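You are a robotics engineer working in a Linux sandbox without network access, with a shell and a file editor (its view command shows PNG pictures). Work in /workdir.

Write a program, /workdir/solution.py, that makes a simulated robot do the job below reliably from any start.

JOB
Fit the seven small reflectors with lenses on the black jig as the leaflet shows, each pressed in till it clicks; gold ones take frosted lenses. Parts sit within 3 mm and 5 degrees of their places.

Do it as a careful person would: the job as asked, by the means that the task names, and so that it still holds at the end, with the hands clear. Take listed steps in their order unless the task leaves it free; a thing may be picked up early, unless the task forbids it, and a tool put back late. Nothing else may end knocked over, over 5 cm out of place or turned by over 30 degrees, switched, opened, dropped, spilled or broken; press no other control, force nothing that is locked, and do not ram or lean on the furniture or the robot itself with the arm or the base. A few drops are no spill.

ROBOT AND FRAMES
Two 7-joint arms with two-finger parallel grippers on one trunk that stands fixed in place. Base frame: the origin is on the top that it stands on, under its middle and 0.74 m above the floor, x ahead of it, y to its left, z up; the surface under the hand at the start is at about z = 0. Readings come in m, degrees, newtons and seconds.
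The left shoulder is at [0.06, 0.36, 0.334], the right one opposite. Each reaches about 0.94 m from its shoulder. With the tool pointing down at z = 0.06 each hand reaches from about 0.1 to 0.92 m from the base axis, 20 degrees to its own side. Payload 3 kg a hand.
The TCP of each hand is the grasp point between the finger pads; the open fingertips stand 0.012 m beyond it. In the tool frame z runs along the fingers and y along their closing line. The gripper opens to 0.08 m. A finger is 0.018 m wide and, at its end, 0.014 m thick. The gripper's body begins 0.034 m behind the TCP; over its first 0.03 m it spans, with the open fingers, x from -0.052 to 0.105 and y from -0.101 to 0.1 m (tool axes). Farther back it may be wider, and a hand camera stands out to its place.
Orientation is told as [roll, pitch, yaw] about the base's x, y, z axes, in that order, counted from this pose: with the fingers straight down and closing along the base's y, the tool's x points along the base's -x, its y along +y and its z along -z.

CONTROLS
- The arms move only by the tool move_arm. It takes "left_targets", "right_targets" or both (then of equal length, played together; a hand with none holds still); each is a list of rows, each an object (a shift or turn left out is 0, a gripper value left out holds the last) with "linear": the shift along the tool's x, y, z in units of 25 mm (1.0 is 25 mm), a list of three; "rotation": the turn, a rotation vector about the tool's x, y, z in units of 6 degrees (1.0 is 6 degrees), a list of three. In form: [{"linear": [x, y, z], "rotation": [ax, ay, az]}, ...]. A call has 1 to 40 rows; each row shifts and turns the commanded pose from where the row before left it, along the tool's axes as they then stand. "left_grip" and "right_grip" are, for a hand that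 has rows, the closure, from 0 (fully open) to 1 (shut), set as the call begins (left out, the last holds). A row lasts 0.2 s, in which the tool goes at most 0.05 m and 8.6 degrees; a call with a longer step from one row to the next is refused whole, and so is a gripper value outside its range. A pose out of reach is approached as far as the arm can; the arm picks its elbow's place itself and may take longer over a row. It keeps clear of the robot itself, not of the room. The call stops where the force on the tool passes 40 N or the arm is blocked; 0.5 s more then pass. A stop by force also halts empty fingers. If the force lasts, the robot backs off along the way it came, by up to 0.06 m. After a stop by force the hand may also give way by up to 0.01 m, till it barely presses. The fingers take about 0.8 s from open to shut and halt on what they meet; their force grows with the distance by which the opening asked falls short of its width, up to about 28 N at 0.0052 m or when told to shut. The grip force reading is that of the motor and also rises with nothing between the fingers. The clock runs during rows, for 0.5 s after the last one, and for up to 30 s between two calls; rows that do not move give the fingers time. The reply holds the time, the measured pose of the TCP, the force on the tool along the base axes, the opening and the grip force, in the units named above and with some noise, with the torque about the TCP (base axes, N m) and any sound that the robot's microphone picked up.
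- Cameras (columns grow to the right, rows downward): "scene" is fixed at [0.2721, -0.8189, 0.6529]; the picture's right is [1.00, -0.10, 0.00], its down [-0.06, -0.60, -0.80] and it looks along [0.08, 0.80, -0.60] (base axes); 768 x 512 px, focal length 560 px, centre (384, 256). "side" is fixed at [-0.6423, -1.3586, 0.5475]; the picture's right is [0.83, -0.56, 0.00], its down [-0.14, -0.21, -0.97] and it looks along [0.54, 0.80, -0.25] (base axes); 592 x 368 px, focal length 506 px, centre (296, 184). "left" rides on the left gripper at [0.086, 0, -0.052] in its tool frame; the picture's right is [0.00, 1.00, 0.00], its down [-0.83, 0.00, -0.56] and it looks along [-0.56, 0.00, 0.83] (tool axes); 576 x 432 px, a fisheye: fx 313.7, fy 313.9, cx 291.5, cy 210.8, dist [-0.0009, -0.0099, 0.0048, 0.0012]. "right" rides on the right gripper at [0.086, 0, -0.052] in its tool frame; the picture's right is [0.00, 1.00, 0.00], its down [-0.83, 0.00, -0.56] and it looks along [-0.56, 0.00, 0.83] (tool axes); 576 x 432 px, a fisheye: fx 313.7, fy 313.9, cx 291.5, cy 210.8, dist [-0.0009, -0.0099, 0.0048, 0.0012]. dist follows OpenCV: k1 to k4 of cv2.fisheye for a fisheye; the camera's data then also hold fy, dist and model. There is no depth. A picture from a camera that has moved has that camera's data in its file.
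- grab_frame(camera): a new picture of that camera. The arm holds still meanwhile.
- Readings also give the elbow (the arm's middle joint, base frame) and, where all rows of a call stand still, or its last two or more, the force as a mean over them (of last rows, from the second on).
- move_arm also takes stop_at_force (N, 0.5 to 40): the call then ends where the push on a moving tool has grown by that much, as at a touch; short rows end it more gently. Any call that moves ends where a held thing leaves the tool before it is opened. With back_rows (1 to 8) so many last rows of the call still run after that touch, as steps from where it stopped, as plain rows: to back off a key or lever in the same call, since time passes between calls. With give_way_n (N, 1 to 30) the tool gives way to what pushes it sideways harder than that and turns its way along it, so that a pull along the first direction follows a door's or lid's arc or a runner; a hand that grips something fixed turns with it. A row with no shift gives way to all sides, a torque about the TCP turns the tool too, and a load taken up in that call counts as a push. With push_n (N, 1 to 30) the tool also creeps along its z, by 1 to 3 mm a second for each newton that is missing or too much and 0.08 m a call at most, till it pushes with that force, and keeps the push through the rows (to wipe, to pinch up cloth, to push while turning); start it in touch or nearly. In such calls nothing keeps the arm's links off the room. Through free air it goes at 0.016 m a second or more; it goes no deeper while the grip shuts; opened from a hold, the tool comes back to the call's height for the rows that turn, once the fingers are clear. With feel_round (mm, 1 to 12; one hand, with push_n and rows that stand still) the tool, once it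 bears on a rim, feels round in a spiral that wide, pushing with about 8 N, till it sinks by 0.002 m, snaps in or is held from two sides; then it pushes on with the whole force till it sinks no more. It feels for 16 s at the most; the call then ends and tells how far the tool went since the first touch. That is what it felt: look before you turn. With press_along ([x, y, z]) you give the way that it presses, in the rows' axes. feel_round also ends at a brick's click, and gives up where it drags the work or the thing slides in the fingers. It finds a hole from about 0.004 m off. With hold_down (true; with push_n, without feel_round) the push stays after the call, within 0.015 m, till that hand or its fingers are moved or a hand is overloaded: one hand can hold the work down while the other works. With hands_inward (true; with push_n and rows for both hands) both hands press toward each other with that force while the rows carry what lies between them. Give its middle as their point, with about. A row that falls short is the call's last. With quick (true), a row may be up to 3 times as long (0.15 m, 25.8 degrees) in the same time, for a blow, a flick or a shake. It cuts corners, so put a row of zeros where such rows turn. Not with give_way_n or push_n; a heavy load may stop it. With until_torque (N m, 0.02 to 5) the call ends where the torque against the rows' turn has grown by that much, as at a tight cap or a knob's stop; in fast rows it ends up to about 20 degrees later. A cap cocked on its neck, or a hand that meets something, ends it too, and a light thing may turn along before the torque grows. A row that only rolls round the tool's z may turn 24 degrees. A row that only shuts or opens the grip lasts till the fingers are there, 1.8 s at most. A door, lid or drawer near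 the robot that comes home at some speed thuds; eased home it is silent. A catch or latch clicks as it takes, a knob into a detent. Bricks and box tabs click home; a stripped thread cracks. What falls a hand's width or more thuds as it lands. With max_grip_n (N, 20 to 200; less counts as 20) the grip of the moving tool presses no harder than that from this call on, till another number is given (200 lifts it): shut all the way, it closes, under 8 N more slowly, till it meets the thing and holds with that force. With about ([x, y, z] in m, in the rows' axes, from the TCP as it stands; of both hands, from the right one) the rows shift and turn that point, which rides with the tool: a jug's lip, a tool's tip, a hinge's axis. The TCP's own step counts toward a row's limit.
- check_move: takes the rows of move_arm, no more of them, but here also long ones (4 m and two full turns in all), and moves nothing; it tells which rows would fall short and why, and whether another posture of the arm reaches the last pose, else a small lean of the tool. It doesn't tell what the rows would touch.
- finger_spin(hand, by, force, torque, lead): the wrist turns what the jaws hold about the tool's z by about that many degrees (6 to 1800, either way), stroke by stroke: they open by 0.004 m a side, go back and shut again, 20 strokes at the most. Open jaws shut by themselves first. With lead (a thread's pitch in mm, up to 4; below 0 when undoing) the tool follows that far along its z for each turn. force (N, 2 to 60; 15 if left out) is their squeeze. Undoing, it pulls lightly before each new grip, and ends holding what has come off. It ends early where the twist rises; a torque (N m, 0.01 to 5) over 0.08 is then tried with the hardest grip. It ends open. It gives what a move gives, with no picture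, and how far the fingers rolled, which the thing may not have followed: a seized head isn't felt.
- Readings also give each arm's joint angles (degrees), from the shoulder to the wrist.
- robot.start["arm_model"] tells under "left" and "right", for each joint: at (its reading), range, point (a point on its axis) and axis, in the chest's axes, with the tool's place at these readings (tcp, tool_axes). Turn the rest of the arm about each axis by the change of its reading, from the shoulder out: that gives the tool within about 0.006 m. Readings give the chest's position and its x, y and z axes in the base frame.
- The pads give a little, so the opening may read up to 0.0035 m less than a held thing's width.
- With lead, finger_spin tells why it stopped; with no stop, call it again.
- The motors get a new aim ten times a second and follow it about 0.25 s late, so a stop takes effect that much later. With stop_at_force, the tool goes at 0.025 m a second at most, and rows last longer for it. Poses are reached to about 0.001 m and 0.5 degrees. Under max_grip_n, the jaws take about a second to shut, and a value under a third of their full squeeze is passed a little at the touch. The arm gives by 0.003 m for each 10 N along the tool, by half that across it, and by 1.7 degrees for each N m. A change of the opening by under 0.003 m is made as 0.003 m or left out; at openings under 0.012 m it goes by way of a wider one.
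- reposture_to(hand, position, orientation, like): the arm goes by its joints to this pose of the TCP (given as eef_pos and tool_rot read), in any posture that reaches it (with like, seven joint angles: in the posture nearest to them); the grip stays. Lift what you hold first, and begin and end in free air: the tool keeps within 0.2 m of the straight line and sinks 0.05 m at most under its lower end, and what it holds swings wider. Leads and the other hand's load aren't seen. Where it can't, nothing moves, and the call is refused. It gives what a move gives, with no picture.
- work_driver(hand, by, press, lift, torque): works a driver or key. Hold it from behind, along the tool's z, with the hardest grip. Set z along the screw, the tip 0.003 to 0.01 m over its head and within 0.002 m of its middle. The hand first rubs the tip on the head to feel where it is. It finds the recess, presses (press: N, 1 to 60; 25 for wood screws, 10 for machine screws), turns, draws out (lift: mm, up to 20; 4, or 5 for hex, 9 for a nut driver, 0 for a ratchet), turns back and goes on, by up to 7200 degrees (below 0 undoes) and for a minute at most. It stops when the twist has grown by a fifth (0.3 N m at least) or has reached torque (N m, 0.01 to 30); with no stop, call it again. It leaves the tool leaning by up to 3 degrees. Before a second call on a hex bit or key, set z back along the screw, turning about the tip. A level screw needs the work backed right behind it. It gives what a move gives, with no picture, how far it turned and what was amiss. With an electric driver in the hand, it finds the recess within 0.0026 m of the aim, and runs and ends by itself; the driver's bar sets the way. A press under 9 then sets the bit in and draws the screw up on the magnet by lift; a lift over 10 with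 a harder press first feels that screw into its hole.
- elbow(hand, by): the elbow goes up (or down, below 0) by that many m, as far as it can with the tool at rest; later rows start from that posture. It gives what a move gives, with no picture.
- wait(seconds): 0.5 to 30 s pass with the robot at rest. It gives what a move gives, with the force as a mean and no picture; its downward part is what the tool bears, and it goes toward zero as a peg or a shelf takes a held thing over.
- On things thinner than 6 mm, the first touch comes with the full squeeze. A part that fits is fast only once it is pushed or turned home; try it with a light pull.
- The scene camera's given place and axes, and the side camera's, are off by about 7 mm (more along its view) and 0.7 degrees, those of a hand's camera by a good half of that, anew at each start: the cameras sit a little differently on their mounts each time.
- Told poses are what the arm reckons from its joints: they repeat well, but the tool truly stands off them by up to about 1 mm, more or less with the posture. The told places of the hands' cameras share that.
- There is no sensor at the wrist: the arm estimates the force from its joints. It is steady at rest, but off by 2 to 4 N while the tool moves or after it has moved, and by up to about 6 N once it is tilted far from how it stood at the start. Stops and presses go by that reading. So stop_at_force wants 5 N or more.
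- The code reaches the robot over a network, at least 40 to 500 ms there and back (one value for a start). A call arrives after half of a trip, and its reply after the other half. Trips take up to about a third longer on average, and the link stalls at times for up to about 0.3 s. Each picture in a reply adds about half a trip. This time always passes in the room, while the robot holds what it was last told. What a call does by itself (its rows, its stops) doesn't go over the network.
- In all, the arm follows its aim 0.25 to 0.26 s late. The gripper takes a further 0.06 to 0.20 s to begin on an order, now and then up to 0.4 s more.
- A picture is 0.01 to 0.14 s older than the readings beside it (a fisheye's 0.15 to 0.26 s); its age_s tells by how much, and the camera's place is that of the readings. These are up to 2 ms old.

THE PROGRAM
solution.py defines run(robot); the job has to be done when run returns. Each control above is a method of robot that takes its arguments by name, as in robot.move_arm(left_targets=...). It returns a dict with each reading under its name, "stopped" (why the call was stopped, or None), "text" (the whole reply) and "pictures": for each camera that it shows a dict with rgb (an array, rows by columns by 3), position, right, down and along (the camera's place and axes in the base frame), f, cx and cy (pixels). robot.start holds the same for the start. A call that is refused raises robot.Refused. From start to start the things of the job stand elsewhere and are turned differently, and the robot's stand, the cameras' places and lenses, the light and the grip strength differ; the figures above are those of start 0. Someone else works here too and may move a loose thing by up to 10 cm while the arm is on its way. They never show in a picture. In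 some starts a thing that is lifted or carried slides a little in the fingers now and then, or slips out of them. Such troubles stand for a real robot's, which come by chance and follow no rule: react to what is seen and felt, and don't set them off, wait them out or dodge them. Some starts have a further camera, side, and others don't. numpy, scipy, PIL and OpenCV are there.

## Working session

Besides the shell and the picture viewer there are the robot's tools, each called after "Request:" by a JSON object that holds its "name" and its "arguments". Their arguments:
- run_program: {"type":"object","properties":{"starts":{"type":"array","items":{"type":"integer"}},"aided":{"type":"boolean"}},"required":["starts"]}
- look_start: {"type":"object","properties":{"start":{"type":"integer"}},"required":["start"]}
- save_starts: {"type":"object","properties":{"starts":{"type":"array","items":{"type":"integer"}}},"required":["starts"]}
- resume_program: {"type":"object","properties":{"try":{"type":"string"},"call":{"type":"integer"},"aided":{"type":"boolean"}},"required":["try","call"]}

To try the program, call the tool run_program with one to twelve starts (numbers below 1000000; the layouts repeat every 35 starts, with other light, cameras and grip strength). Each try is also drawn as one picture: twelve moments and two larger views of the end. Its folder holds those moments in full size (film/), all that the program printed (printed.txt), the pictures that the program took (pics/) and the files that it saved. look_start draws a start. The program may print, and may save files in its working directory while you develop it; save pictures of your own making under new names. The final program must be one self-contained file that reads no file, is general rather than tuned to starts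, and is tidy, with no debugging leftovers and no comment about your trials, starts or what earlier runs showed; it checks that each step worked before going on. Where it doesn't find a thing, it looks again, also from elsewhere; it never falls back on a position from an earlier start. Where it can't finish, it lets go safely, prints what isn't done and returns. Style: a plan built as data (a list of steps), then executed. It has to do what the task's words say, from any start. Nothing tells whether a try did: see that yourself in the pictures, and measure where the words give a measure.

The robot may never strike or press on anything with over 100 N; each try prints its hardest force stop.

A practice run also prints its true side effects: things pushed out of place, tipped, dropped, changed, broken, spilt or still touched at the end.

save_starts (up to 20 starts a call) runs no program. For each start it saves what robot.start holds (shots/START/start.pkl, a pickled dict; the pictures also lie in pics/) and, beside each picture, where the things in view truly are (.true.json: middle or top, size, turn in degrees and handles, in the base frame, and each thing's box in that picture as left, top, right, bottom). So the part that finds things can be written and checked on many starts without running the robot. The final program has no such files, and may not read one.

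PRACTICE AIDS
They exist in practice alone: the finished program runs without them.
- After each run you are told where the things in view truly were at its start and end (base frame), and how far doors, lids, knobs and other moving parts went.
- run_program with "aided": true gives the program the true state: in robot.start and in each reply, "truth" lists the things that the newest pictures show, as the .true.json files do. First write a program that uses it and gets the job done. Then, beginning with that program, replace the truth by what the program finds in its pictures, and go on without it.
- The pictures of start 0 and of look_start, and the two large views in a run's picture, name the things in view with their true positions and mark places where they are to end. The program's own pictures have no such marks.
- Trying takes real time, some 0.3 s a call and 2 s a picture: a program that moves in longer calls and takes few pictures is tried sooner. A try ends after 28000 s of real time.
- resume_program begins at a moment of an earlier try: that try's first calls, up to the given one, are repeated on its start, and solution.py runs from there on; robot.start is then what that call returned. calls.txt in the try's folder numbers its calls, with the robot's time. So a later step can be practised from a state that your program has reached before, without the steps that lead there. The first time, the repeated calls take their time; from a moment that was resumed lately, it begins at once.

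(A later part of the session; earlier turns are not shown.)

Request:
{"name": "run_program", "arguments": {"starts": [23,22,4,7,11,15], "aided": true}}

```text
start 23: the program ran to its end; ended at 1132 s after 798 calls; force stops 7, the hardest at 56 N; side effects: none; picture: runs/020_start23/film.png
truly, at the start (base frame, m): small clear lens middle [0.248, 0.316, 0.008], turned -96.0 degrees; small clear lens middle [0.28, 0.245, 0.008], turned -96.0 degrees; small frosted lens middle [0.329, 0.309, 0.008], turned -96.0 degrees; small frosted lens middle [0.362, 0.236, 0.008], turned -96.0 degrees; small frosted lens middle [0.315, 0.173, 0.008], turned -96.0 degrees; small clear lens middle [0.199, 0.254, 0.008], turned -96.0 degrees; small clear lens middle [0.233, 0.18, 0.008], turned -96.0 degrees; small silver reflector middle [0.318, -0.274, 0.021], turned -91.0 degrees; small silver reflector middle [0.195, -0.341, 0.021], turned -91.0 degrees; small gold reflector middle [0.236, -0.274, 0.021], turned -91.0 degrees; small gold reflector middle [0.277, -0.343, 0.021], turned -91.0 degrees; small gold reflector middle [0.233, -0.409, 0.021], turned -91.0 degrees; small silver reflector middle [0.359, -0.342, 0.021], turned -91.0 degrees; small silver reflector middle [0.316, -0.409, 0.021], turned -91.0 degrees; lens fitting leaflet middle [0.573, -0.087, 0.133], turned -89.0 degrees; maroon tray middle [0.276, -0.343, 0.006], turned -91.0 degrees
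truly, at the end (base frame, m): small clear lens middle [0.236, -0.03, 0.016], turned -124.0 degrees; small clear lens middle [0.235, -0.111, 0.016], turned 145.0 degrees; small frosted lens middle [0.306, 0.01, 0.016], turned 129.0 degrees; small frosted lens middle [0.304, -0.07, 0.016], turned 115.0 degrees; small frosted lens middle [0.305, -0.151, 0.016], turned -146.0 degrees; small clear lens middle [0.375, -0.029, 0.016], turned 10.0 degrees; small clear lens middle [0.375, -0.111, 0.016], turned -29.0 degrees; small silver reflector middle [0.375, -0.029, 0.031], turned -85.0 degrees; small silver reflector middle [0.235, -0.111, 0.031], turned 0.0 degrees; small gold reflector middle [0.306, 0.01, 0.031], turned -136.0 degrees; small gold reflector middle [0.304, -0.07, 0.031], turned 59.0 degrees; small gold reflector middle [0.305, -0.151, 0.031], turned -40.0 degrees; small silver reflector middle [0.374, -0.111, 0.034], turned -37.0 degrees; small silver reflector middle [0.316, -0.409, 0.021], turned -91.0 degrees
.8, -4.5, 35.6] op 0.0195 37.8   J [ 81  18 -34 153  39  16 -20]
measure False silver [ 0.373 -0.111  0.018] [-1.9767 -0.4871  2.6   ] 9
TROUBLE silver 4 the reflector does not sit in its seat
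trouble t 1060.0 [0.3725, -0.1103, 0.0998] [0.1, 0.0, 29.9] F [-1.1, -0.1, -0.2] op 0.08 0.0   J [ 93   8 -50 156  18  20  -4]
measure False silver [ 0.373 -0.111  0.018] [0. 0. 0.] 9
down t 1082.0 [0.3729, -0.1114, 0.0568] [0.0, 0.2, 30.0] F [-0.7, 0.7, -0.1] op 0.08 0.1   J [100  25 -51 150  56  23 -31]
shut t 1083.7 [0.3728, -0.1114, 0.0568] [0.0, 0.2, 30.0] F [-0.7, 0.8, -0.1] op 0.0195 37.9   J [100  25 -51 150  56  23 -31]
up t 1086.9 [0.3729, -0.1115, 0.0999] [0.0, 0.2, 30.0] F [-0.1, 0.6, -2.7] op 0.0195 38.3   J [115  17 -69 154  40  25 -20]
over t 1089.6 [0.3751, -0.1104, 0.1003] [0.3, 0.0, 30.0] F [-0.8, 0.7, -0.9] op 0.0195 38.2   J [ 94   8 -51 155  19  20  -5]
measure True silver [ 0.375 -0.11   0.029] [-0.1  0.6 -0.2] 9
set t 1096.1 [0.3727, -0.1114, 0.0563] [0.2, 0.0, 30.0] F [-0.1, 1.1, -0.2] op 0.0195 38.1 STOP ): the force on the tool changed by as muc  J [ 81  18 -34 153  39  16 -20]
press t 1097.4 [0.3729, -0.1114, 0.0562] [0.3, 0.0, 30.0] F [-0.8, 0.7, 3.4] op 0.0195 38.0   J [ 81  18 -34 153  39  16 -20]
press t 1098.7 [0.3729, -0.1114, 0.0562] [0.3, -0.1, 30.0] F [0.1, -0.5, 9.6] op 0.0195 38.3   J [ 81  18 -34 153  39  16 -20]
press t 1100.0 [0.3729, -0.1114, 0.0562] [0.3, -0.2, 30.0] F [-1.0, -1.1, 13.1] op 0.0195 37.6   J [ 81  18 -34 153  39  16 -20]
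press t 1101.3 [0.3729, -0.1113, 0.0561] [0.1, -0.2, 30.0] F [-2.3, -2.4, 19.6] op 0.0195 38.2   J [ 81  18 -34 153  39  16 -20]
press t 1102.6 [0.3729, -0.1113, 0.0561] [0.1, -0.3, 30.0] F [-3.1, -3.4, 23.4] op 0.0195 37.0   J [ 81  18 -34 153  39  16 -20]
press t 1104.1 [0.3729, -0.1116, 0.0559] [0.0, -0.3, 30.0] F [0.5, 0.4, 0.3] op 0.0195 38.0 STOP ): the force on the tool passed its limit   J [ 81  18 -34 153  39  16 -20]
press t 1105.4 [0.3728, -0.1116, 0.0558] [0.1, -0.4, 30.1] F [-0.9, 0.2, 2.8] op 0.0195 38.4   J [ 81  18 -34 153  39  15 -20]
press t 1106.7 [0.3729, -0.1115, 0.0558] [0.1, -0.4, 30.0] F [-2.2, -0.8, 9.7] op 0.0195 38.1   J [ 81  18 -34 153  39  15 -20]
measure False silver [ 0.374 -0.111  0.017] [-0.9767 -0.4871  1.6   ] 8
TROUBLE silver 4 the reflector does not sit in its seat
trouble t 1112.8 [0.373, -0.1115, 0.0996] [0.0, -0.3, 30.0] F [-0.8, 0.3, -0.9] op 0.0794 0.0   J [ 93   8 -50 156  18  20  -4]
NOT DONE fit ['silver', 4] the reflector does not sit in its seat

start 22: the program ran to its end; ended at 868 s after 632 calls; force stops 2, the hardest at 40 N; side effects: none; picture: runs/020_start22/film.png
truly, at the start (base frame, m): small clear lens middle [0.256, 0.387, 0.008], turned -93.0 degrees; small clear lens middle [0.292, 0.317, 0.008], turned -93.0 degrees; small frosted lens middle [0.337, 0.383, 0.008], turned -93.0 degrees; small frosted lens middle [0.375, 0.312, 0.008], turned -93.0 degrees; small frosted lens middle [0.331, 0.247, 0.008], turned -93.0 degrees; small clear lens middle [0.211, 0.322, 0.008], turned -93.0 degrees; small clear lens middle [0.249, 0.249, 0.008], turned -93.0 degrees; small silver reflector middle [0.33, -0.223, 0.021], turned -90.0 degrees; small silver reflector middle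 [0.208, -0.292, 0.021], turned -90.0 degrees; small gold reflector middle [0.249, -0.224, 0.021], turned -90.0 degrees; small gold reflector middle [0.29, -0.292, 0.021], turned -90.0 degrees; small gold reflector middle [0.247, -0.359, 0.021], turned -90.0 degrees; small silver reflector middle [0.372, -0.291, 0.021], turned -90.0 degrees; small silver reflector middle [0.33, -0.358, 0.021], turned -90.0 degrees; lens fitting leaflet middle [0.569, 0.008, 0.133], turned -90.0 degrees; dark green tray middle [0.293, 0.316, 0.006], turned -93.0 degrees
truly, at the end (base frame, m): small clear lens middle [0.236, 0.069, 0.016], turned 169.0 degrees; small clear lens middle [0.234, -0.01, 0.016], turned -78.0 degrees; small frosted lens middle [0.305, 0.11, 0.016], turned 147.0 degrees; small frosted lens middle [0.304, 0.03, 0.016], turned 174.0 degrees; small frosted lens middle [0.305, -0.051, 0.016], turned -153.0 degrees; small clear lens middle [0.375, 0.071, 0.016], turned 146.0 degrees; small clear lens middle [0.374, -0.01, 0.016], turned 174.0 degrees; small silver reflector middle [0.236, 0.069, 0.031], turned -106.0 degrees; small silver reflector middle [0.234, -0.01, 0.031], turned 104.0 degrees; small gold reflector middle [0.305, 0.11, 0.031], turned -165.0 degrees; small gold reflector middle [0.304, 0.03, 0.031], turned 104.0 degrees; small gold reflector middle [0.305, -0.051, 0.031], turned -90.0 degrees; small silver reflector middle [0.375, 0.071, 0.031], turned -91.0 degrees; small silver reflector middle [0.372, -0.01, 0.035], turned -9.0 degrees
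  17  18  21]
press t 790.6 [0.373, -0.0097, 0.056] [0.3, -0.3, 15.1] F [-3.4, -5.7, 29.6] op 0.02 30.5   J [ 66  21 -15 142  17  18  21]
measure False silver [ 0.371 -0.011  0.018] [-3.4594 -0.9579  2.6   ] 10
TROUBLE silver 4 the reflector does not sit in its seat
trouble t 796.3 [0.3723, -0.0108, 0.1002] [0.0, 0.0, 15.1] F [0.8, -1.3, -2.9] op 0.0801 0.1   J [ 69  13 -19 143  11  24  26]
measure False silver [ 0.371 -0.011  0.018] [0. 0. 0.] 10
down t 818.5 [0.3709, -0.0104, 0.0568] [-0.1, 0.1, 15.1] F [-0.7, -1.6, 0.4] op 0.0801 0.2   J [ 83  23 -30 141  32  22  10]
shut t 820.2 [0.3708, -0.0105, 0.0569] [-0.1, 0.1, 15.1] F [-0.4, -1.5, 0.3] op 0.02 31.0   J [ 83  23 -30 141  32  22  10]
up t 823.2 [0.3709, -0.0112, 0.0996] [-0.1, 0.1, 15.1] F [0.5, 0.3, -3.6] op 0.02 31.0   J [ 88  16 -37 143  23  26  17]
over t 825.6 [0.3743, -0.0102, 0.0997] [-0.1, 0.0, 15.1] F [-0.5, -2.5, -1.1] op 0.02 31.2   J [ 70  14 -20 143  11  25  25]
measure True silver [ 0.374 -0.01   0.029] [-0.2  0.3 -0.1] 10
set t 831.9 [0.3724, -0.0101, 0.0566] [-0.1, 0.1, 15.1] F [-0.1, -1.9, 0.0] op 0.02 30.9 STOP ): the force on the tool changed by as muc  J [ 66  21 -16 142  17  19  21]
press t 833.2 [0.3724, -0.01, 0.0566] [0.0, 0.0, 15.1] F [-0.6, -2.2, 2.4] op 0.02 30.8   J [ 66  21 -15 142  17  19  21]
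press t 834.4 [0.3726, -0.0098, 0.0566] [0.0, 0.0, 15.1] F [-1.8, -3.8, 7.9] op 0.02 31.0   J [ 66  21 -15 142  17  19  21]
press t 835.6 [0.3727, -0.0098, 0.0566] [0.0, 0.0, 15.2] F [-2.6, -2.4, 10.1] op 0.02 31.3   J [ 66  21 -15 142  17  19  21]
press t 836.9 [0.3727, -0.0098, 0.0566] [0.1, -0.1, 15.2] F [-4.0, -4.1, 15.7] op 0.02 31.1   J [ 66  21 -15 142  17  19  21]
press t 838.1 [0.3727, -0.0098, 0.0565] [0.1, -0.1, 15.2] F [-4.5, -5.0, 18.2] op 0.02 30.5   J [ 66  21 -15 142  17  19  21]
press t 839.4 [0.3727, -0.0097, 0.0562] [0.2, -0.2, 15.2] F [-3.2, -6.7, 22.4] op 0.02 31.0   J [ 66  21 -15 142  17  18  21]
press t 840.6 [0.3729, -0.0098, 0.056] [0.2, -0.3, 15.1] F [-4.0, -7.7, 25.4] op 0.02 31.0   J [ 66  21 -15 142  17  18  21]
press t 841.9 [0.3729, -0.0098, 0.0559] [0.2, -0.3, 15.1] F [-5.0, -8.3, 28.5] op 0.02 30.8   J [ 66  21 -15 142  17  18  21]
measure False silver [ 0.372 -0.01   0.018] [-2.4594  0.0421  2.6   ] 10
TROUBLE silver 4 the reflector does not sit in its seat
trouble t 847.5 [0.3721, -0.0112, 0.1] [-0.1, 0.1, 15.1] F [0.7, -1.5, -1.6] op 0.0799 0.0   J [ 69  13 -19 143  10  24  26]
NOT DONE fit ['silver', 4] the reflector does not sit in its seat

start 4: the program ran to its end; ended at 740 s after 639 calls; force stops 0; side effects: none; picture: runs/020_start4/film.png
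truly, at the start (base frame, m): small clear lens middle [0.269, 0.533, 0.008], turned -75.0 degrees; small clear lens middle [0.325, 0.477, 0.008], turned -75.0 degrees; small frosted lens middle [0.348, 0.554, 0.008], turned -75.0 degrees; small frosted lens middle [0.405, 0.498, 0.008], turned -75.0 degrees; small frosted lens middle [0.383, 0.422, 0.008], turned -75.0 degrees; small clear lens middle [0.246, 0.458, 0.008], turned -75.0 degrees; small clear lens middle [0.304, 0.4, 0.008], turned -75.0 degrees; small silver reflector middle [0.275, -0.05, 0.021], turned -98.0 degrees; small silver reflector middle [0.145, -0.102, 0.021], turned -98.0 degrees; small gold reflector middle [0.194, -0.04, 0.021], turned -98.0 degrees; small gold reflector middle [0.226, -0.113, 0.021], turned -98.0 degrees; small gold reflector middle [0.174, -0.173, 0.021], turned -98.0 degrees; small silver reflector middle [0.307, -0.123, 0.021], turned -98.0 degrees; small silver reflector middle [0.257, -0.184, 0.021], turned -98.0 degrees; dark green tray middle [0.326, 0.477, 0.006], turned -75.0 degrees; lens fitting leaflet middle [0.611, 0.174, 0.133], turned -88.0 degrees
truly, at the end (base frame, m): small clear lens middle [0.286, 0.22, 0.016], turned -132.0 degrees; small clear lens middle [0.426, 0.219, 0.016], turned -96.0 degrees; small frosted lens middle [0.355, 0.261, 0.016], turned -46.0 degrees; small frosted lens middle [0.355, 0.181, 0.016], turned 180.0 degrees; small frosted lens middle [0.355, 0.099, 0.016], turned -149.0 degrees; small clear lens middle [0.285, 0.14, 0.016], turned -120.0 degrees; small clear lens middle [0.424, 0.14, 0.016], turned -91.0 degrees; small silver reflector middle [0.286, 0.22, 0.031], turned -52.0 degrees; small silver reflector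 middle [0.145, -0.102, 0.021], turned -98.0 degrees; small gold reflector middle [0.355, 0.261, 0.031], turned 67.0 degrees; small gold reflector middle [0.355, 0.181, 0.031], turned -22.0 degrees; small gold reflector middle [0.355, 0.099, 0.031], turned 142.0 degrees; small silver reflector middle [0.285, 0.14, 0.031], turned -107.0 degrees; small silver reflector middle [0.424, 0.14, 0.031], turned -128.0 degrees
11, 0.054] [0.2, 0.1, 59.7] F [1.0, -1.0, 1.8] op 0.02 27.9 STOP ): the force on the tool changed by as muc  J [ 60  28   6 126  -6  26  10]
press t 691.5 [0.2844, 0.1413, 0.054] [0.2, 0.1, 59.7] F [1.1, -1.1, 3.9] op 0.02 27.8   J [ 60  28   6 126  -6  26  10]
press t 692.5 [0.2852, 0.1414, 0.0541] [0.2, 0.0, 59.7] F [0.0, -1.2, 8.2] op 0.02 28.2   J [ 60  28   6 126  -6  25  10]
press t 693.5 [0.2851, 0.1416, 0.0541] [0.0, -0.1, 60.0] F [1.1, -2.6, 10.6] op 0.02 28.1   J [ 60  28   6 126  -6  25  10]
press t 694.5 [0.2851, 0.1416, 0.054] [0.1, -0.2, 60.1] F [-0.2, -2.6, 14.8] op 0.02 27.8   J [ 60  28   6 126  -6  25  10]
press t 695.5 [0.2852, 0.1417, 0.0539] [0.1, -0.2, 60.1] F [-0.6, -3.6, 17.2] op 0.02 28.3   J [ 60  29   6 126  -6  25  10]
press t 696.5 [0.2846, 0.1413, 0.0529] [0.1, -0.3, 60.1] F [-2.5, -6.4, 21.6] op 0.02 28.2  snap J [ 60  29   6 126  -6  25  10]
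measure False silver [0.285 0.14  0.014] [-0.1982 -0.9054 -1.4   ] 0
measure False silver [ 0.257 -0.184  0.004] [0. 0. 0.] 0
down t 708.8 [0.2569, -0.1838, 0.0456] [0.2, 34.9, 59.9] F [-2.6, 0.2, -0.9] op 0.0799 0.0   J [ 45  12   0 156 -11  46  -4]
shut t 710.2 [0.2569, -0.1838, 0.0456] [0.2, 34.9, 59.9] F [-2.6, 0.2, -0.9] op 0.02 27.7   J [ 45  12   0 156 -11  46  -4]
up t 712.6 [0.2758, -0.1517, 0.1] [0.2, 35.0, 60.0] F [-0.2, -2.7, 0.4] op 0.02 27.8   J [ 46   6   2 151  -8  58  -6]
over t 716.1 [0.4253, 0.1414, 0.0999] [-0.1, 35.3, 30.2] F [-0.7, -1.7, 2.2] op 0.02 28.0   J [40 52 15 75  1 88 22]
measure True silver [0.425 0.14  0.028] [ 0.4   -1.1   -0.708] 0
set t 721.3 [0.4237, 0.1412, 0.0575] [-0.1, 34.8, 29.6] F [1.3, -2.5, 1.8] op 0.02 28.2 STOP d): the force on the tool changed by as mu  J [40 55 14 75  1 84 22]
press t 722.3 [0.4238, 0.1413, 0.0574] [-0.1, 34.9, 29.7] F [0.9, -3.1, 3.5] op 0.02 28.2   J [40 55 14 75  1 84 22]
press t 723.4 [0.4242, 0.1416, 0.0573] [0.0, 34.8, 29.7] F [1.1, -3.5, 7.8] op 0.02 28.0   J [40 55 14 75  1 84 22]
press t 724.4 [0.4243, 0.1415, 0.057] [0.0, 34.8, 29.7] F [0.7, -4.4, 10.4] op 0.02 28.1   J [40 55 14 75  1 84 22]
press t 725.4 [0.4247, 0.1418, 0.0569] [0.0, 34.9, 29.7] F [-0.5, -6.2, 15.3] op 0.02 28.0   J [40 55 14 74  1 84 22]
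press t 726.4 [0.4247, 0.1421, 0.057] [-0.1, 34.7, 29.6] F [0.4, -5.5, 17.1] op 0.02 28.5   J [40 55 14 74  1 84 22]
press t 727.4 [0.4252, 0.1417, 0.0559] [-0.2, 34.8, 29.6] F [-0.7, -7.9, 20.6] op 0.02 27.8  snap J [40 56 14 74  1 84 22]
measure False silver [0.424 0.14  0.014] [-1.1981 -0.8174 -1.4   ] 0

start 7: the program ran to its end; ended at 543 s after 448 calls; force stops 0; side effects: none; picture: runs/020_start7/film.png
truly, at the start (base frame, m): small clear lens middle [0.325, 0.47, 0.008], turned -102.0 degrees; small clear lens middle [0.35, 0.395, 0.008], turned -102.0 degrees; small frosted lens middle [0.405, 0.453, 0.008], turned -102.0 degrees; small frosted lens middle [0.43, 0.377, 0.008], turned -102.0 degrees; small frosted lens middle [0.377, 0.32, 0.008], turned -102.0 degrees; small clear lens middle [0.27, 0.413, 0.008], turned -102.0 degrees; small clear lens middle [0.296, 0.336, 0.008], turned -102.0 degrees; small silver reflector middle [0.291, -0.12, 0.021], turned -89.0 degrees; small silver reflector middle [0.172, -0.192, 0.021], turned -89.0 degrees; small gold reflector middle [0.21, -0.122, 0.021], turned -89.0 degrees; small gold reflector middle [0.253, -0.19, 0.021], turned -89.0 degrees; small gold reflector middle [0.212, -0.257, 0.021], turned -89.0 degrees; small silver reflector middle [0.335, -0.186, 0.021], turned -89.0 degrees; small silver reflector middle [0.295, -0.255, 0.021], turned -89.0 degrees; lens fitting leaflet middle [0.629, 0.043, 0.133], turned -89.0 degrees; dark green tray middle [0.351, 0.394, 0.006], turned -102.0 degrees
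truly, at the end (base frame, m): small clear lens middle [0.286, 0.119, 0.016], turned 123.0 degrees; small clear lens middle [0.285, 0.04, 0.016], turned 152.0 degrees; small frosted lens middle [0.355, 0.159, 0.016], turned 123.0 degrees; small frosted lens middle [0.354, 0.08, 0.016], turned 125.0 degrees; small frosted lens middle [0.355, -0.001, 0.016], turned 149.0 degrees; small clear lens middle [0.426, 0.12, 0.016], turned -176.0 degrees; small clear lens middle [0.424, 0.04, 0.016], turned 152.0 degrees; small silver reflector middle [0.286, 0.119, 0.031], turned 17.0 degrees; small silver reflector middle [0.285, 0.04, 0.031], turned -104.0 degrees; small gold reflector middle [0.355, 0.159, 0.031], turned 60.0 degrees; small gold reflector middle [0.354, 0.08, 0.031], turned 2.0 degrees; small gold reflector middle [0.355, -0.001, 0.031], turned -106.0 degrees; small silver reflector middle [0.426, 0.12, 0.031], turned -119.0 degrees; small silver reflector middle [0.424, 0.04, 0.031], turned 2.0 degrees
, 45.2] F [-1.1, -1.1, -0.7] op 0.0194 43.3   J [ -4   5  54 156   0  60   6]
over t 488.9 [0.2841, 0.0397, 0.0995] [0.1, 40.0, 30.2] F [0.2, 0.2, -0.5] op 0.0194 43.0   J [ 19  33  37 118  -2  71  29]
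measure True silver [0.285 0.04  0.03 ] [1.     0.2    0.8776] 0
set t 494.1 [0.2844, 0.0395, 0.0568] [0.2, 40.0, 30.2] F [0.7, 0.6, 1.3] op 0.0194 43.2 STOP d): the force on the tool changed by as mu  J [ 21  39  34 117  -4  67  29]
press t 495.2 [0.2845, 0.0396, 0.0567] [0.1, 40.0, 30.2] F [0.4, 0.2, 3.3] op 0.0194 42.5   J [ 21  39  34 117  -4  67  29]
press t 496.3 [0.2848, 0.0399, 0.0566] [0.1, 40.1, 30.1] F [-0.6, -1.2, 9.7] op 0.0194 42.6   J [ 21  39  34 117  -5  67  29]
press t 497.3 [0.2849, 0.0399, 0.0566] [0.1, 40.0, 30.2] F [-0.7, -0.3, 12.6] op 0.0194 43.1   J [ 21  39  34 117  -5  67  29]
press t 498.4 [0.2853, 0.04, 0.0562] [0.1, 40.0, 30.2] F [-1.4, -1.4, 19.0] op 0.0194 43.0   J [ 21  39  34 117  -5  67  29]
press t 499.4 [0.2847, 0.0401, 0.0554] [0.0, 40.0, 30.1] F [-0.8, -3.5, 20.3] op 0.0197 42.4  snap J [ 21  39  34 116  -5  67  29]
measure False silver [0.285 0.04  0.014] [ 0.4618  0.3446 -1.4   ] 0
measure False silver [ 0.295 -0.255  0.004] [0. 0. 0.] 0
down t 512.6 [0.2949, -0.2552, 0.0459] [0.1, 34.8, 60.0] F [3.0, 0.2, 0.5] op 0.0795 0.0   J [ -6  14  34 158 -34  48   0]
shut t 514.3 [0.2948, -0.2552, 0.0459] [0.1, 34.8, 60.0] F [3.0, 0.1, 0.4] op 0.0194 42.9   J [ -6  14  34 158 -34  48   0]
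up t 516.7 [0.3136, -0.2226, 0.0997] [-0.1, 35.1, 59.9] F [0.9, -1.5, -1.9] op 0.0194 43.2   J [ -5   5  39 154 -20  57  -8]
over t 519.3 [0.4242, 0.04, 0.1] [0.0, 35.1, 149.9] F [0.4, -1.3, 0.2] op 0.0191 43.1   J [ 21  28  36 125 -71  55 -42]
measure True silver [0.424 0.039 0.029] [-0.5   -0.1   -0.308] 0
set t 524.5 [0.4233, 0.04, 0.0572] [0.0, 35.0, 149.8] F [0.2, -1.1, 1.7] op 0.0191 42.7 STOP d): the force on the tool changed by as mu  J [ 23  34  33 123 -76  54 -37]
press t 525.5 [0.4231, 0.0396, 0.057] [-0.1, 34.9, 149.7] F [0.2, -0.6, 4.5] op 0.0191 42.7   J [ 23  34  33 123 -76  54 -37]
press t 526.6 [0.4231, 0.0399, 0.0568] [-0.2, 35.1, 149.7] F [1.5, -1.0, 7.6] op 0.0191 43.5   J [ 23  34  32 123 -76  54 -37]
press t 527.6 [0.4233, 0.04, 0.0567] [-0.2, 35.0, 149.7] F [0.1, -1.4, 9.5] op 0.0191 43.0   J [ 23  34  32 123 -76  54 -37]
press t 528.7 [0.4239, 0.0399, 0.0555] [-0.2, 35.2, 149.6] F [1.6, -3.6, 12.2] op 0.0191 42.5  snap J [ 23  34  32 123 -76  54 -37]
measure False silver [0.424 0.04  0.014] [-0.538   0.5715 -1.4   ] 0

start 11: the program ran to its end; ended at 1073 s after 1055 calls; force stops 3, the hardest at 40 N; side effects: none; picture: runs/020_start11/film.png
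truly, at the start (base frame, m): small clear lens middle [0.254, 0.547, 0.008], turned -65.0 degrees; small clear lens middle [0.319, 0.503, 0.008], turned -65.0 degrees; small frosted lens middle [0.327, 0.583, 0.008], turned -65.0 degrees; small frosted lens middle [0.394, 0.538, 0.008], turned -65.0 degrees; small frosted lens middle [0.386, 0.46, 0.008], turned -65.0 degrees; small clear lens middle [0.245, 0.469, 0.008], turned -65.0 degrees; small clear lens middle [0.312, 0.423, 0.008], turned -65.0 degrees; small silver reflector middle [0.295, -0.057, 0.021], turned -70.0 degrees; small silver reflector middle [0.204, -0.163, 0.021], turned -70.0 degrees; small gold reflector middle [0.219, -0.085, 0.021], turned -70.0 degrees; small gold reflector middle [0.281, -0.135, 0.021], turned -70.0 degrees; small gold reflector middle [0.263, -0.212, 0.021], turned -70.0 degrees; small silver reflector middle [0.358, -0.106, 0.021], turned -70.0 degrees; small silver reflector middle [0.341, -0.184, 0.021], turned -70.0 degrees; lens fitting leaflet middle [0.619, 0.209, 0.133], turned -90.0 degrees; dark green tray middle [0.32, 0.503, 0.006], turned -65.0 degrees
truly, at the end (base frame, m): small clear lens middle [0.249, 0.549, 0.008], turned -65.0 degrees; small clear lens middle [0.438, 0.334, 0.004], turned -171.0 degrees; small frosted lens middle [0.355, 0.34, 0.004], turned -30.0 degrees; small frosted lens middle [0.355, 0.26, 0.016], turned -167.0 degrees; small frosted lens middle [0.355, 0.179, 0.016], turned -124.0 degrees; small clear lens middle [0.285, 0.22, 0.016], turned -81.0 degrees; small clear lens middle [0.425, 0.22, 0.016], turned -111.0 degrees; small silver reflector middle [0.285, 0.22, 0.031], turned -48.0 degrees; small silver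 reflector middle [0.204, -0.163, 0.021], turned -70.0 degrees; small gold reflector middle [0.355, 0.26, 0.031], turned -119.0 degrees; small gold reflector middle [0.355, 0.179, 0.031], turned -129.0 degrees; small gold reflector middle [0.263, -0.212, 0.021], turned -70.0 degrees; small silver reflector middle [0.423, 0.22, 0.034], turned -35.0 degrees; small silver reflector middle [0.341, -0.184, 0.021], turned -70.0 degrees
.4   J [ 44  47  15  93 -17  42  68]
press t 1015.2 [0.4239, 0.2214, 0.0557] [0.1, -0.1, 0.0] F [-1.7, -3.8, 24.6] op 0.0194 33.6   J [ 44  47  15  93 -17  42  68]
measure False silver [0.423 0.22  0.017] [-1.845  -0.0875  1.6   ] 8
TROUBLE silver 4 the reflector does not sit in its seat
trouble t 1019.3 [0.4221, 0.2194, 0.0997] [-0.1, 0.1, 0.0] F [0.2, 0.8, 0.1] op 0.0801 0.0   J [ 44  42  16  95 -15  46  67]
measure False silver [0.423 0.22  0.017] [0. 0. 0.] 8
down t 1034.0 [0.4232, 0.2201, 0.0554] [-0.3, 0.0, 0.2] F [2.3, 0.6, 1.1] op 0.0801 0.0   J [ 44  47  16  93 -17  43  68]
shut t 1035.4 [0.4232, 0.2202, 0.0557] [-0.2, 0.0, 0.2] F [2.4, 0.1, 2.6] op 0.0196 32.8   J [ 44  47  16  93 -17  43  68]
up t 1037.4 [0.423, 0.2194, 0.0993] [-0.3, 0.0, 0.2] F [2.8, 2.5, 1.2] op 0.0194 33.2   J [ 43  42  17  94 -16  46  67]
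over t 1038.7 [0.4243, 0.2198, 0.1006] [-0.2, 0.0, 0.2] F [2.7, 2.8, 1.0] op 0.0194 33.2   J [ 43  42  17  94 -16  46  67]
measure True silver [0.425 0.22  0.029] [0.8 0.  0.4] 7
set t 1043.4 [0.4231, 0.22, 0.0556] [-0.3, 0.0, 0.2] F [1.3, 1.2, 1.1] op 0.0194 32.4 STOP ): the force on the tool changed by as muc  J [ 44  47  16  93 -17  43  68]
press t 1044.3 [0.4227, 0.2199, 0.056] [-0.3, 0.1, 0.2] F [0.6, 1.0, 4.6] op 0.0194 32.7   J [ 44  47  16  93 -17  43  68]
press t 1045.3 [0.423, 0.2202, 0.0559] [-0.2, 0.1, 0.2] F [0.8, 0.4, 6.1] op 0.0194 32.8   J [ 44  47  16  93 -17  43  68]
press t 1046.2 [0.423, 0.2202, 0.0557] [-0.2, 0.0, 0.2] F [0.8, 0.4, 8.8] op 0.0194 33.0   J [ 44  47  16  93 -17  42  68]
press t 1047.2 [0.4231, 0.2203, 0.0557] [-0.1, -0.1, 0.2] F [-0.2, -0.5, 11.6] op 0.0194 32.7   J [ 44  47  16  93 -17  42  68]
press t 1048.2 [0.4231, 0.2204, 0.0557] [-0.1, -0.1, 0.2] F [-0.6, -1.0, 14.2] op 0.0194 32.8   J [ 44  47  16  93 -17  42  68]
press t 1049.1 [0.4234, 0.221, 0.0556] [-0.1, -0.1, 0.2] F [-1.8, -3.2, 17.8] op 0.0194 33.4   J [ 44  47  16  93 -17  42  68]
press t 1050.1 [0.4234, 0.221, 0.0556] [0.0, -0.2, 0.2] F [-0.5, -1.7, 19.0] op 0.0194 33.3   J [ 44  47  16  93 -17  42  68]
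press t 1051.0 [0.4235, 0.2211, 0.0556] [0.0, -0.2, 0.2] F [-1.9, -3.8, 22.8] op 0.0194 32.8   J [ 44  47  16  93 -17  42  68]
measure False silver [0.423 0.22  0.017] [-1.845  -0.0875  1.6   ] 8
TROUBLE silver 4 the reflector does not sit in its seat
trouble t 1055.2 [0.4216, 0.2191, 0.1001] [-0.2, 0.0, 0.2] F [0.4, 0.9, 0.6] op 0.0801 0.1   J [ 44  42  17  95 -16  46  67]
NOT DONE fit ['silver', 4] the reflector does not sit in its seat

start 15: the program ran to its end; ended at 731 s after 618 calls; force stops 2, the hardest at 40 N; side effects: none; picture: runs/020_start15/film.png
truly, at the start (base frame, m): small clear lens middle [0.269, 0.466, 0.008], turned -105.0 degrees; small clear lens middle [0.29, 0.39, 0.008], turned -105.0 degrees; small frosted lens middle [0.348, 0.446, 0.008], turned -105.0 degrees; small frosted lens middle [0.37, 0.369, 0.008], turned -105.0 degrees; small frosted lens middle [0.313, 0.314, 0.008], turned -105.0 degrees; small clear lens middle [0.212, 0.412, 0.008], turned -105.0 degrees; small clear lens middle [0.234, 0.334, 0.008], turned -105.0 degrees; small silver reflector middle [0.382, -0.163, 0.021], turned -91.0 degrees; small silver reflector middle [0.259, -0.229, 0.021], turned -91.0 degrees; small gold reflector middle [0.301, -0.162, 0.021], turned -91.0 degrees; small gold reflector middle [0.341, -0.231, 0.021], turned -91.0 degrees; small gold reflector middle [0.297, -0.297, 0.021], turned -91.0 degrees; small silver reflector middle [0.423, -0.231, 0.021], turned -91.0 degrees; small silver reflector middle [0.38, -0.298, 0.021], turned -91.0 degrees; lens fitting leaflet middle [0.617, 0.097, 0.133], turned -89.0 degrees; dark green tray middle [0.291, 0.39, 0.006], turned -105.0 degrees
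truly, at the end (base frame, m): small clear lens middle [0.286, 0.12, 0.016], turned 133.0 degrees; small clear lens middle [0.285, 0.04, 0.016], turned 1.0 degrees; small frosted lens middle [0.355, 0.161, 0.016], turned 123.0 degrees; small frosted lens middle [0.354, 0.08, 0.016], turned 122.0 degrees; small frosted lens middle [0.355, -0.001, 0.016], turned -148.0 degrees; small clear lens middle [0.425, 0.121, 0.016], turned -31.0 degrees; small clear lens middle [0.425, 0.04, 0.016], turned 94.0 degrees; small silver reflector middle [0.286, 0.12, 0.031], turned -12.0 degrees; small silver reflector middle [0.285, 0.04, 0.031], turned 14.0 degrees; small gold reflector middle [0.355, 0.161, 0.031], turned -31.0 degrees; small gold reflector middle [0.354, 0.08, 0.031], turned 32.0 degrees; small gold reflector middle [0.355, -0.001, 0.031], turned 3.0 degrees; small silver reflector middle [0.425, 0.121, 0.031], turned -30.0 degrees; small silver reflector middle [0.424, 0.04, 0.034], turned 165.0 degrees
0.0403, 0.0564] [-0.3, -0.3, -15.3] F [0.0, -3.1, 24.2] op 0.0202 27.3   J [ 61  28 -12 128  12  26  55]
measure False silver [0.422 0.04  0.018] [-2.6348 -0.1869  2.6   ] 11
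TROUBLE silver 4 the reflector does not sit in its seat
trouble t 670.7 [0.4214, 0.039, 0.0999] [0.2, -0.1, -15.1] F [2.2, -1.5, 0.1] op 0.0796 0.2   J [ 62  21 -14 130  10  30  56]
measure False silver [0.422 0.04  0.018] [0. 0. 0.] 11
down t 689.5 [0.4219, 0.0397, 0.0567] [0.1, 0.1, -0.1] F [1.1, 1.3, 2.2] op 0.0796 0.0   J [ 77  30 -26 127  29  28  28]
shut t 690.9 [0.422, 0.0397, 0.057] [0.1, 0.0, -0.1] F [-0.2, 0.8, 2.3] op 0.0196 27.2 STOP ): the force on the tool passed its limit   J [ 77  30 -26 127  29  28  28]
up t 693.2 [0.4222, 0.0398, 0.0995] [0.0, 0.1, -0.1] F [0.7, 0.3, 0.0] op 0.0196 27.1   J [ 80  25 -30 129  24  32  32]
over t 695.2 [0.425, 0.0399, 0.1001] [0.2, 0.1, -14.8] F [0.8, 0.1, 1.4] op 0.0194 27.1   J [ 62  22 -14 129  11  30  55]
measure True silver [0.425 0.04  0.029] [ 0.4 -0.1 -0.1] 10
set t 700.5 [0.4224, 0.0401, 0.0558] [0.2, 0.1, -15.3] F [1.5, 1.3, 1.1] op 0.0196 27.0 STOP d): the force on the tool changed by as mu  J [ 61  28 -12 128  13  25  54]
press t 701.6 [0.4222, 0.0401, 0.0558] [0.1, 0.0, -15.3] F [0.8, 0.4, 4.1] op 0.0196 26.7   J [ 61  28 -12 128  13  25  54]
press t 702.7 [0.4222, 0.0402, 0.0558] [0.1, 0.0, -15.3] F [1.3, -1.1, 8.6] op 0.0196 27.0   J [ 61  28 -12 128  13  25  54]
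press t 703.7 [0.4225, 0.0405, 0.0558] [0.1, 0.0, -15.3] F [-0.9, -0.7, 10.9] op 0.0196 26.9   J [ 61  28 -12 128  13  25  54]
press t 704.8 [0.4225, 0.0405, 0.0558] [0.2, 0.0, -15.3] F [-0.6, -0.6, 14.6] op 0.0196 27.3   J [ 61  28 -12 128  13  25  54]
press t 705.9 [0.4225, 0.0405, 0.0558] [0.2, 0.0, -15.3] F [-1.5, -1.6, 17.0] op 0.0196 27.0   J [ 61  28 -12 128  13  25  54]
press t 707.0 [0.4225, 0.0405, 0.0557] [0.3, 0.0, -15.3] F [-2.9, -3.1, 22.2] op 0.0196 26.3   J [ 61  28 -12 128  13  25  54]
press t 708.1 [0.4225, 0.0406, 0.0557] [0.3, 0.0, -15.3] F [-3.7, -4.1, 24.6] op 0.0196 27.0   J [ 61  28 -12 128  13  25  54]
press t 709.1 [0.4226, 0.0406, 0.0557] [0.4, -0.1, -15.3] F [-4.9, -5.5, 29.3] op 0.0196 27.6   J [ 61  28 -12 128  13  25  54]
measure False silver [0.424 0.04  0.017] [-0.6348 -0.1869  1.6   ] 8
TROUBLE silver 4 the reflector does not sit in its seat
trouble t 713.8 [0.4212, 0.0395, 0.1001] [0.2, 0.1, -15.3] F [0.7, 1.4, 0.5] op 0.0799 0.1   J [ 62  21 -14 130  10  30  56]
NOT DONE fit ['silver', 4] the reflector does not sit in its seat
```

```bash
cd /workdir; for s in 23 22 4 7 11 15; do echo == $s; grep -nE "^(TROUBLE|NOT|refused)|passed its|blocked" runs/020_start$s/printed.txt | cut -c1-190; done
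```

```text
== 23
57:TROUBLE clear 5 the lens does not sit in its seat
106:TROUBLE gold 2 the reflector did not click
121:press t 552.0 [0.3061, -0.1514, 0.0573] [-0.9, 9.9, 14.6] F [-0.3, 1.4, 1.7] op 0.0195 37.4 STOP ): the force on the tool passed its limit   J [119  25 -67 158  57  35 -16]
124:TROUBLE gold 2 the reflector does not sit in its seat
153:TROUBLE silver 5 the reflector did not click
169:TROUBLE silver 5 the reflector does not sit in its seat
185:TROUBLE silver 5 the reflector does not sit in its seat
200:press t 791.1 [0.2379, -0.0302, 0.0568] [-0.5, -0.4, 14.9] F [-0.1, 1.0, 1.9] op 0.0195 37.7 STOP ): the force on the tool passed its limit   J [113  17 -41 156  43  15  16]
203:TROUBLE silver 5 the reflector does not sit in its seat
205:NOT DONE fit ['silver', 5] the reflector does not sit in its seat
208:shut t 822.3 [0.2362, -0.0315, 0.0565] [-0.2, 0.0, 15.0] F [1.4, 1.0, 2.2] op 0.0195 37.7 STOP ): the force on the tool passed its limit   J [112  16 -40 157  44  15  15]
210:TROUBLE silver 3 the reflector slipped out
252:TROUBLE silver 4 the reflector did not click
266:press t 1000.0 [0.3736, -0.1109, 0.0556] [0.2, 0.0, 59.7] F [-0.8, 0.8, 0.2] op 0.0201 38.2 STOP ): the force on the tool passed its limit   J [ 95  23 -46 151  52  21 -59]
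270:TROUBLE silver 4 the reflector does not sit in its seat
287:TROUBLE silver 4 the reflector does not sit in its seat
301:press t 1104.1 [0.3729, -0.1116, 0.0559] [0.0, -0.3, 30.0] F [0.5, 0.4, 0.3] op 0.0195 38.0 STOP ): the force on the tool passed its limit   J [ 81  18 -34 153  39  16 -20]
305:TROUBLE silver 4 the reflector does not sit in its seat
307:NOT DONE fit ['silver', 4] the reflector does not sit in its seat
== 22
29:refused it found no way there; nothing moved [ 29.  17.  42. 156.  87. -14.  42.] [[ 23.  16.  52. 160.  99. -20.  44.]] [ 48.  21.   2. 139.  -2.  20.  51.]
42:refused it found no way there; nothing moved [ 52.   7.  -1. 157. 128.   5.  36.] [[ 51.   7.   0. 157. 129.   5.  36.]] [  6.   7.  18. 168. 159.  -6.  45.]
43:refused it found no way there; nothing moved [ 52.   7.  -1. 157. 128.   5.  36.] [] [  6.   7.  18. 168. 159.  -6.  45.]
114:TROUBLE silver 5 the reflector did not click
132:TROUBLE silver 5 the reflector did not click
160:press t 603.1 [0.3762, 0.0707, 0.0541] [0.3, 10.2, -29.9] F [0.3, -1.8, -0.1] op 0.0198 31.0 STOP ): the force on the tool passed its limit  snap J [ 48  27   4 128  18  27  66]
172:press t 647.1 [0.2344, -0.0095, 0.0552] [-0.3, 45.2, -150.3] F [2.9, -0.8, 1.1] op 0.0194 30.7 STOP ): the force on the tool passed its limit  snap J [ 120   22  -46  152 -135   25    4]
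190:TROUBLE silver 4 the reflector did not click
208:TROUBLE silver 4 the reflector does not sit in its seat
226:TROUBLE silver 4 the reflector does not sit in its seat
244:TROUBLE silver 4 the reflector does not sit in its seat
246:NOT DONE fit ['silver', 4] the reflector does not sit in its seat
== 4
128:TROUBLE silver 3 the reflector does not sit in its seat
146:TROUBLE silver 3 the reflector does not sit in its seat
164:TROUBLE silver 3 the reflector does not sit in its seat
182:TROUBLE silver 3 the reflector does not sit in its seat
184:NOT DONE fit ['silver', 3] the reflector does not sit in its seat
201:TROUBLE silver 6 the reflector did not click
== 7
117:TROUBLE silver 5 the reflector does not sit in its seat
== 11
9:TROUBLE frosted 2 the lens does not sit in its seat
59:TROUBLE clear 3 the lens does not sit in its seat
63:TROUBLE clear 3 the fingers met something beside the lens
66:down t 277.8 [0.4278, 0.3185, 0.0257] [0.0, 0.0, -0.1] F [0.1, -0.3, 0.3] op 0.068 0.1 STOP : the force on the tool passed its limit a  J [ 50  23 -31 153  60  13 -38]
67:TROUBLE clear 3 the fingers met something beside the lens
68:trouble t 277.8 [0.4278, 0.3185, 0.0257] [0.0, 0.0, -0.1] F [0.1, -0.3, 0.3] op 0.068 0.1 STOP : the force on the tool passed its limit a  J [ 50  23 -31 153  60  13 -38]
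71:TROUBLE clear 3 the fingers met something beside the lens
73:NOT DONE fit ['clear', 3] the fingers met something beside the lens
76:TROUBLE clear 5 the fingers met something beside the lens
80:TROUBLE clear 5 the fingers met something beside the lens
84:TROUBLE clear 5 the fingers met something beside the lens
87:down t 361.2 [0.4283, 0.3186, 0.0258] [-0.1, 0.2, 0.2] F [-0.2, -0.3, 1.6] op 0.068 0.1 STOP : the force on the tool passed its limit a  J [ 50  23 -31 153  60  14 -37]
88:TROUBLE clear 5 the fingers met something beside the lens
89:trouble t 361.2 [0.4283, 0.3186, 0.0258] [-0.1, 0.2, 0.2] F [-0.2, -0.3, 1.6] op 0.068 0.1 STOP : the force on the tool passed its limit a  J [ 50  23 -31 153  60  14 -37]
90:NOT DONE fit ['clear', 5] the fingers met something beside the lens
107:TROUBLE gold 0 the reflector did not click
125:TROUBLE gold 0 the reflector did not click
143:TROUBLE gold 0 the reflector did not click
161:TROUBLE gold 0 the reflector did not click
163:NOT DONE fit ['gold', 0] the reflector did not click
198:TROUBLE silver 5 stopped (right hand): the held thing left the tool; the commanded pose is now the measured one
216:TROUBLE silver 5 the reflector does not sit in its seat
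234:TROUBLE silver 5 the reflector does not sit in its seat
252:TROUBLE silver 5 the reflector does not sit in its seat
254:NOT DONE fit ['silver', 5] the reflector does not sit in its seat
271:TROUBLE silver 3 the reflector does not sit in its seat
289:TROUBLE silver 3 the reflector did not click
307:TROUBLE silver 3 the reflector did not click
325:TROUBLE silver 3 the reflector did not click
327:NOT DONE fit ['silver', 3] the reflector did not click
357:TROUBLE silver 4 the reflector does not sit in its seat
371:press t 977.3 [0.4217, 0.2207, 0.0565] [-0.4, -0.2, 0.1] F [1.1, 2.1, 1.6] op 0.0194 32.8 STOP ): the force on the tool passed its limit   J [ 45  46  15  93 -17  43  68]
375:TROUBLE silver 4 the reflector does not sit in its seat
393:TROUBLE silver 4 the reflector does not sit in its seat
411:TROUBLE silver 4 the reflector does not sit in its seat
413:NOT DONE fit ['silver', 4] the reflector does not sit in its seat
== 15
37:refused it found no way there; nothing moved [ -9.  17.  37. 151. 112. -12.  28.] [[-25.  18.  48. 151. 128. -17.  27.]] [ 58.  12.  -3. 157.   3.  11.  53.]
38:refused it found no way there; nothing moved [ -9.  17.  37. 151. 112. -12.  28.] [] [ 38.  13.  14. 156. -15.  12.  66.]
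39:refused it found no way there; nothing moved [ -9.  17.  37. 151. 112. -12.  28.] [] [ 78.  13. -19. 156.  20.  12.  40.]
48:refused it found no way there; nothing moved [ 12.   9.  32. 165. 114. -15.  32.] [[ 13.   9.  30. 165. 115. -15.  30.]] [ 46.  17. -10. 148.  11.  16. -65.]
49:refused it found no way there; nothing moved [ 12.   9.  32. 165. 114. -15.  32.] [] [ 25.  17.   6. 148.  -7.  15. -52.]
50:refused it found no way there; nothing moved [ 12.   9.  32. 165. 114. -15.  32.] [] [  5.  18.  23. 147. -25.  17. -38.]
121:TROUBLE silver 5 the reflector does not sit in its seat
125:shut t 443.7 [0.2865, 0.1195, 0.0561] [0.0, 0.1, 15.0] F [0.7, 0.8, 0.5] op 0.02 26.7 STOP ): the force on the tool passed its limit   J [ 94  30 -27 129  29  27  29]
127:TROUBLE silver 5 the reflector slipped out
184:TROUBLE silver 4 the reflector did not click
202:TROUBLE silver 4 the reflector does not sit in its seat
220:TROUBLE silver 4 the reflector does not sit in its seat
224:shut t 690.9 [0.422, 0.0397, 0.057] [0.1, 0.0, -0.1] F [-0.2, 0.8, 2.3] op 0.0196 27.2 STOP ): the force on the tool passed its limit   J [ 77  30 -26 127  29  28  28]
238:TROUBLE silver 4 the reflector does not sit in its seat
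240:NOT DONE fit ['silver', 4] the reflector does not sit in its seat
```

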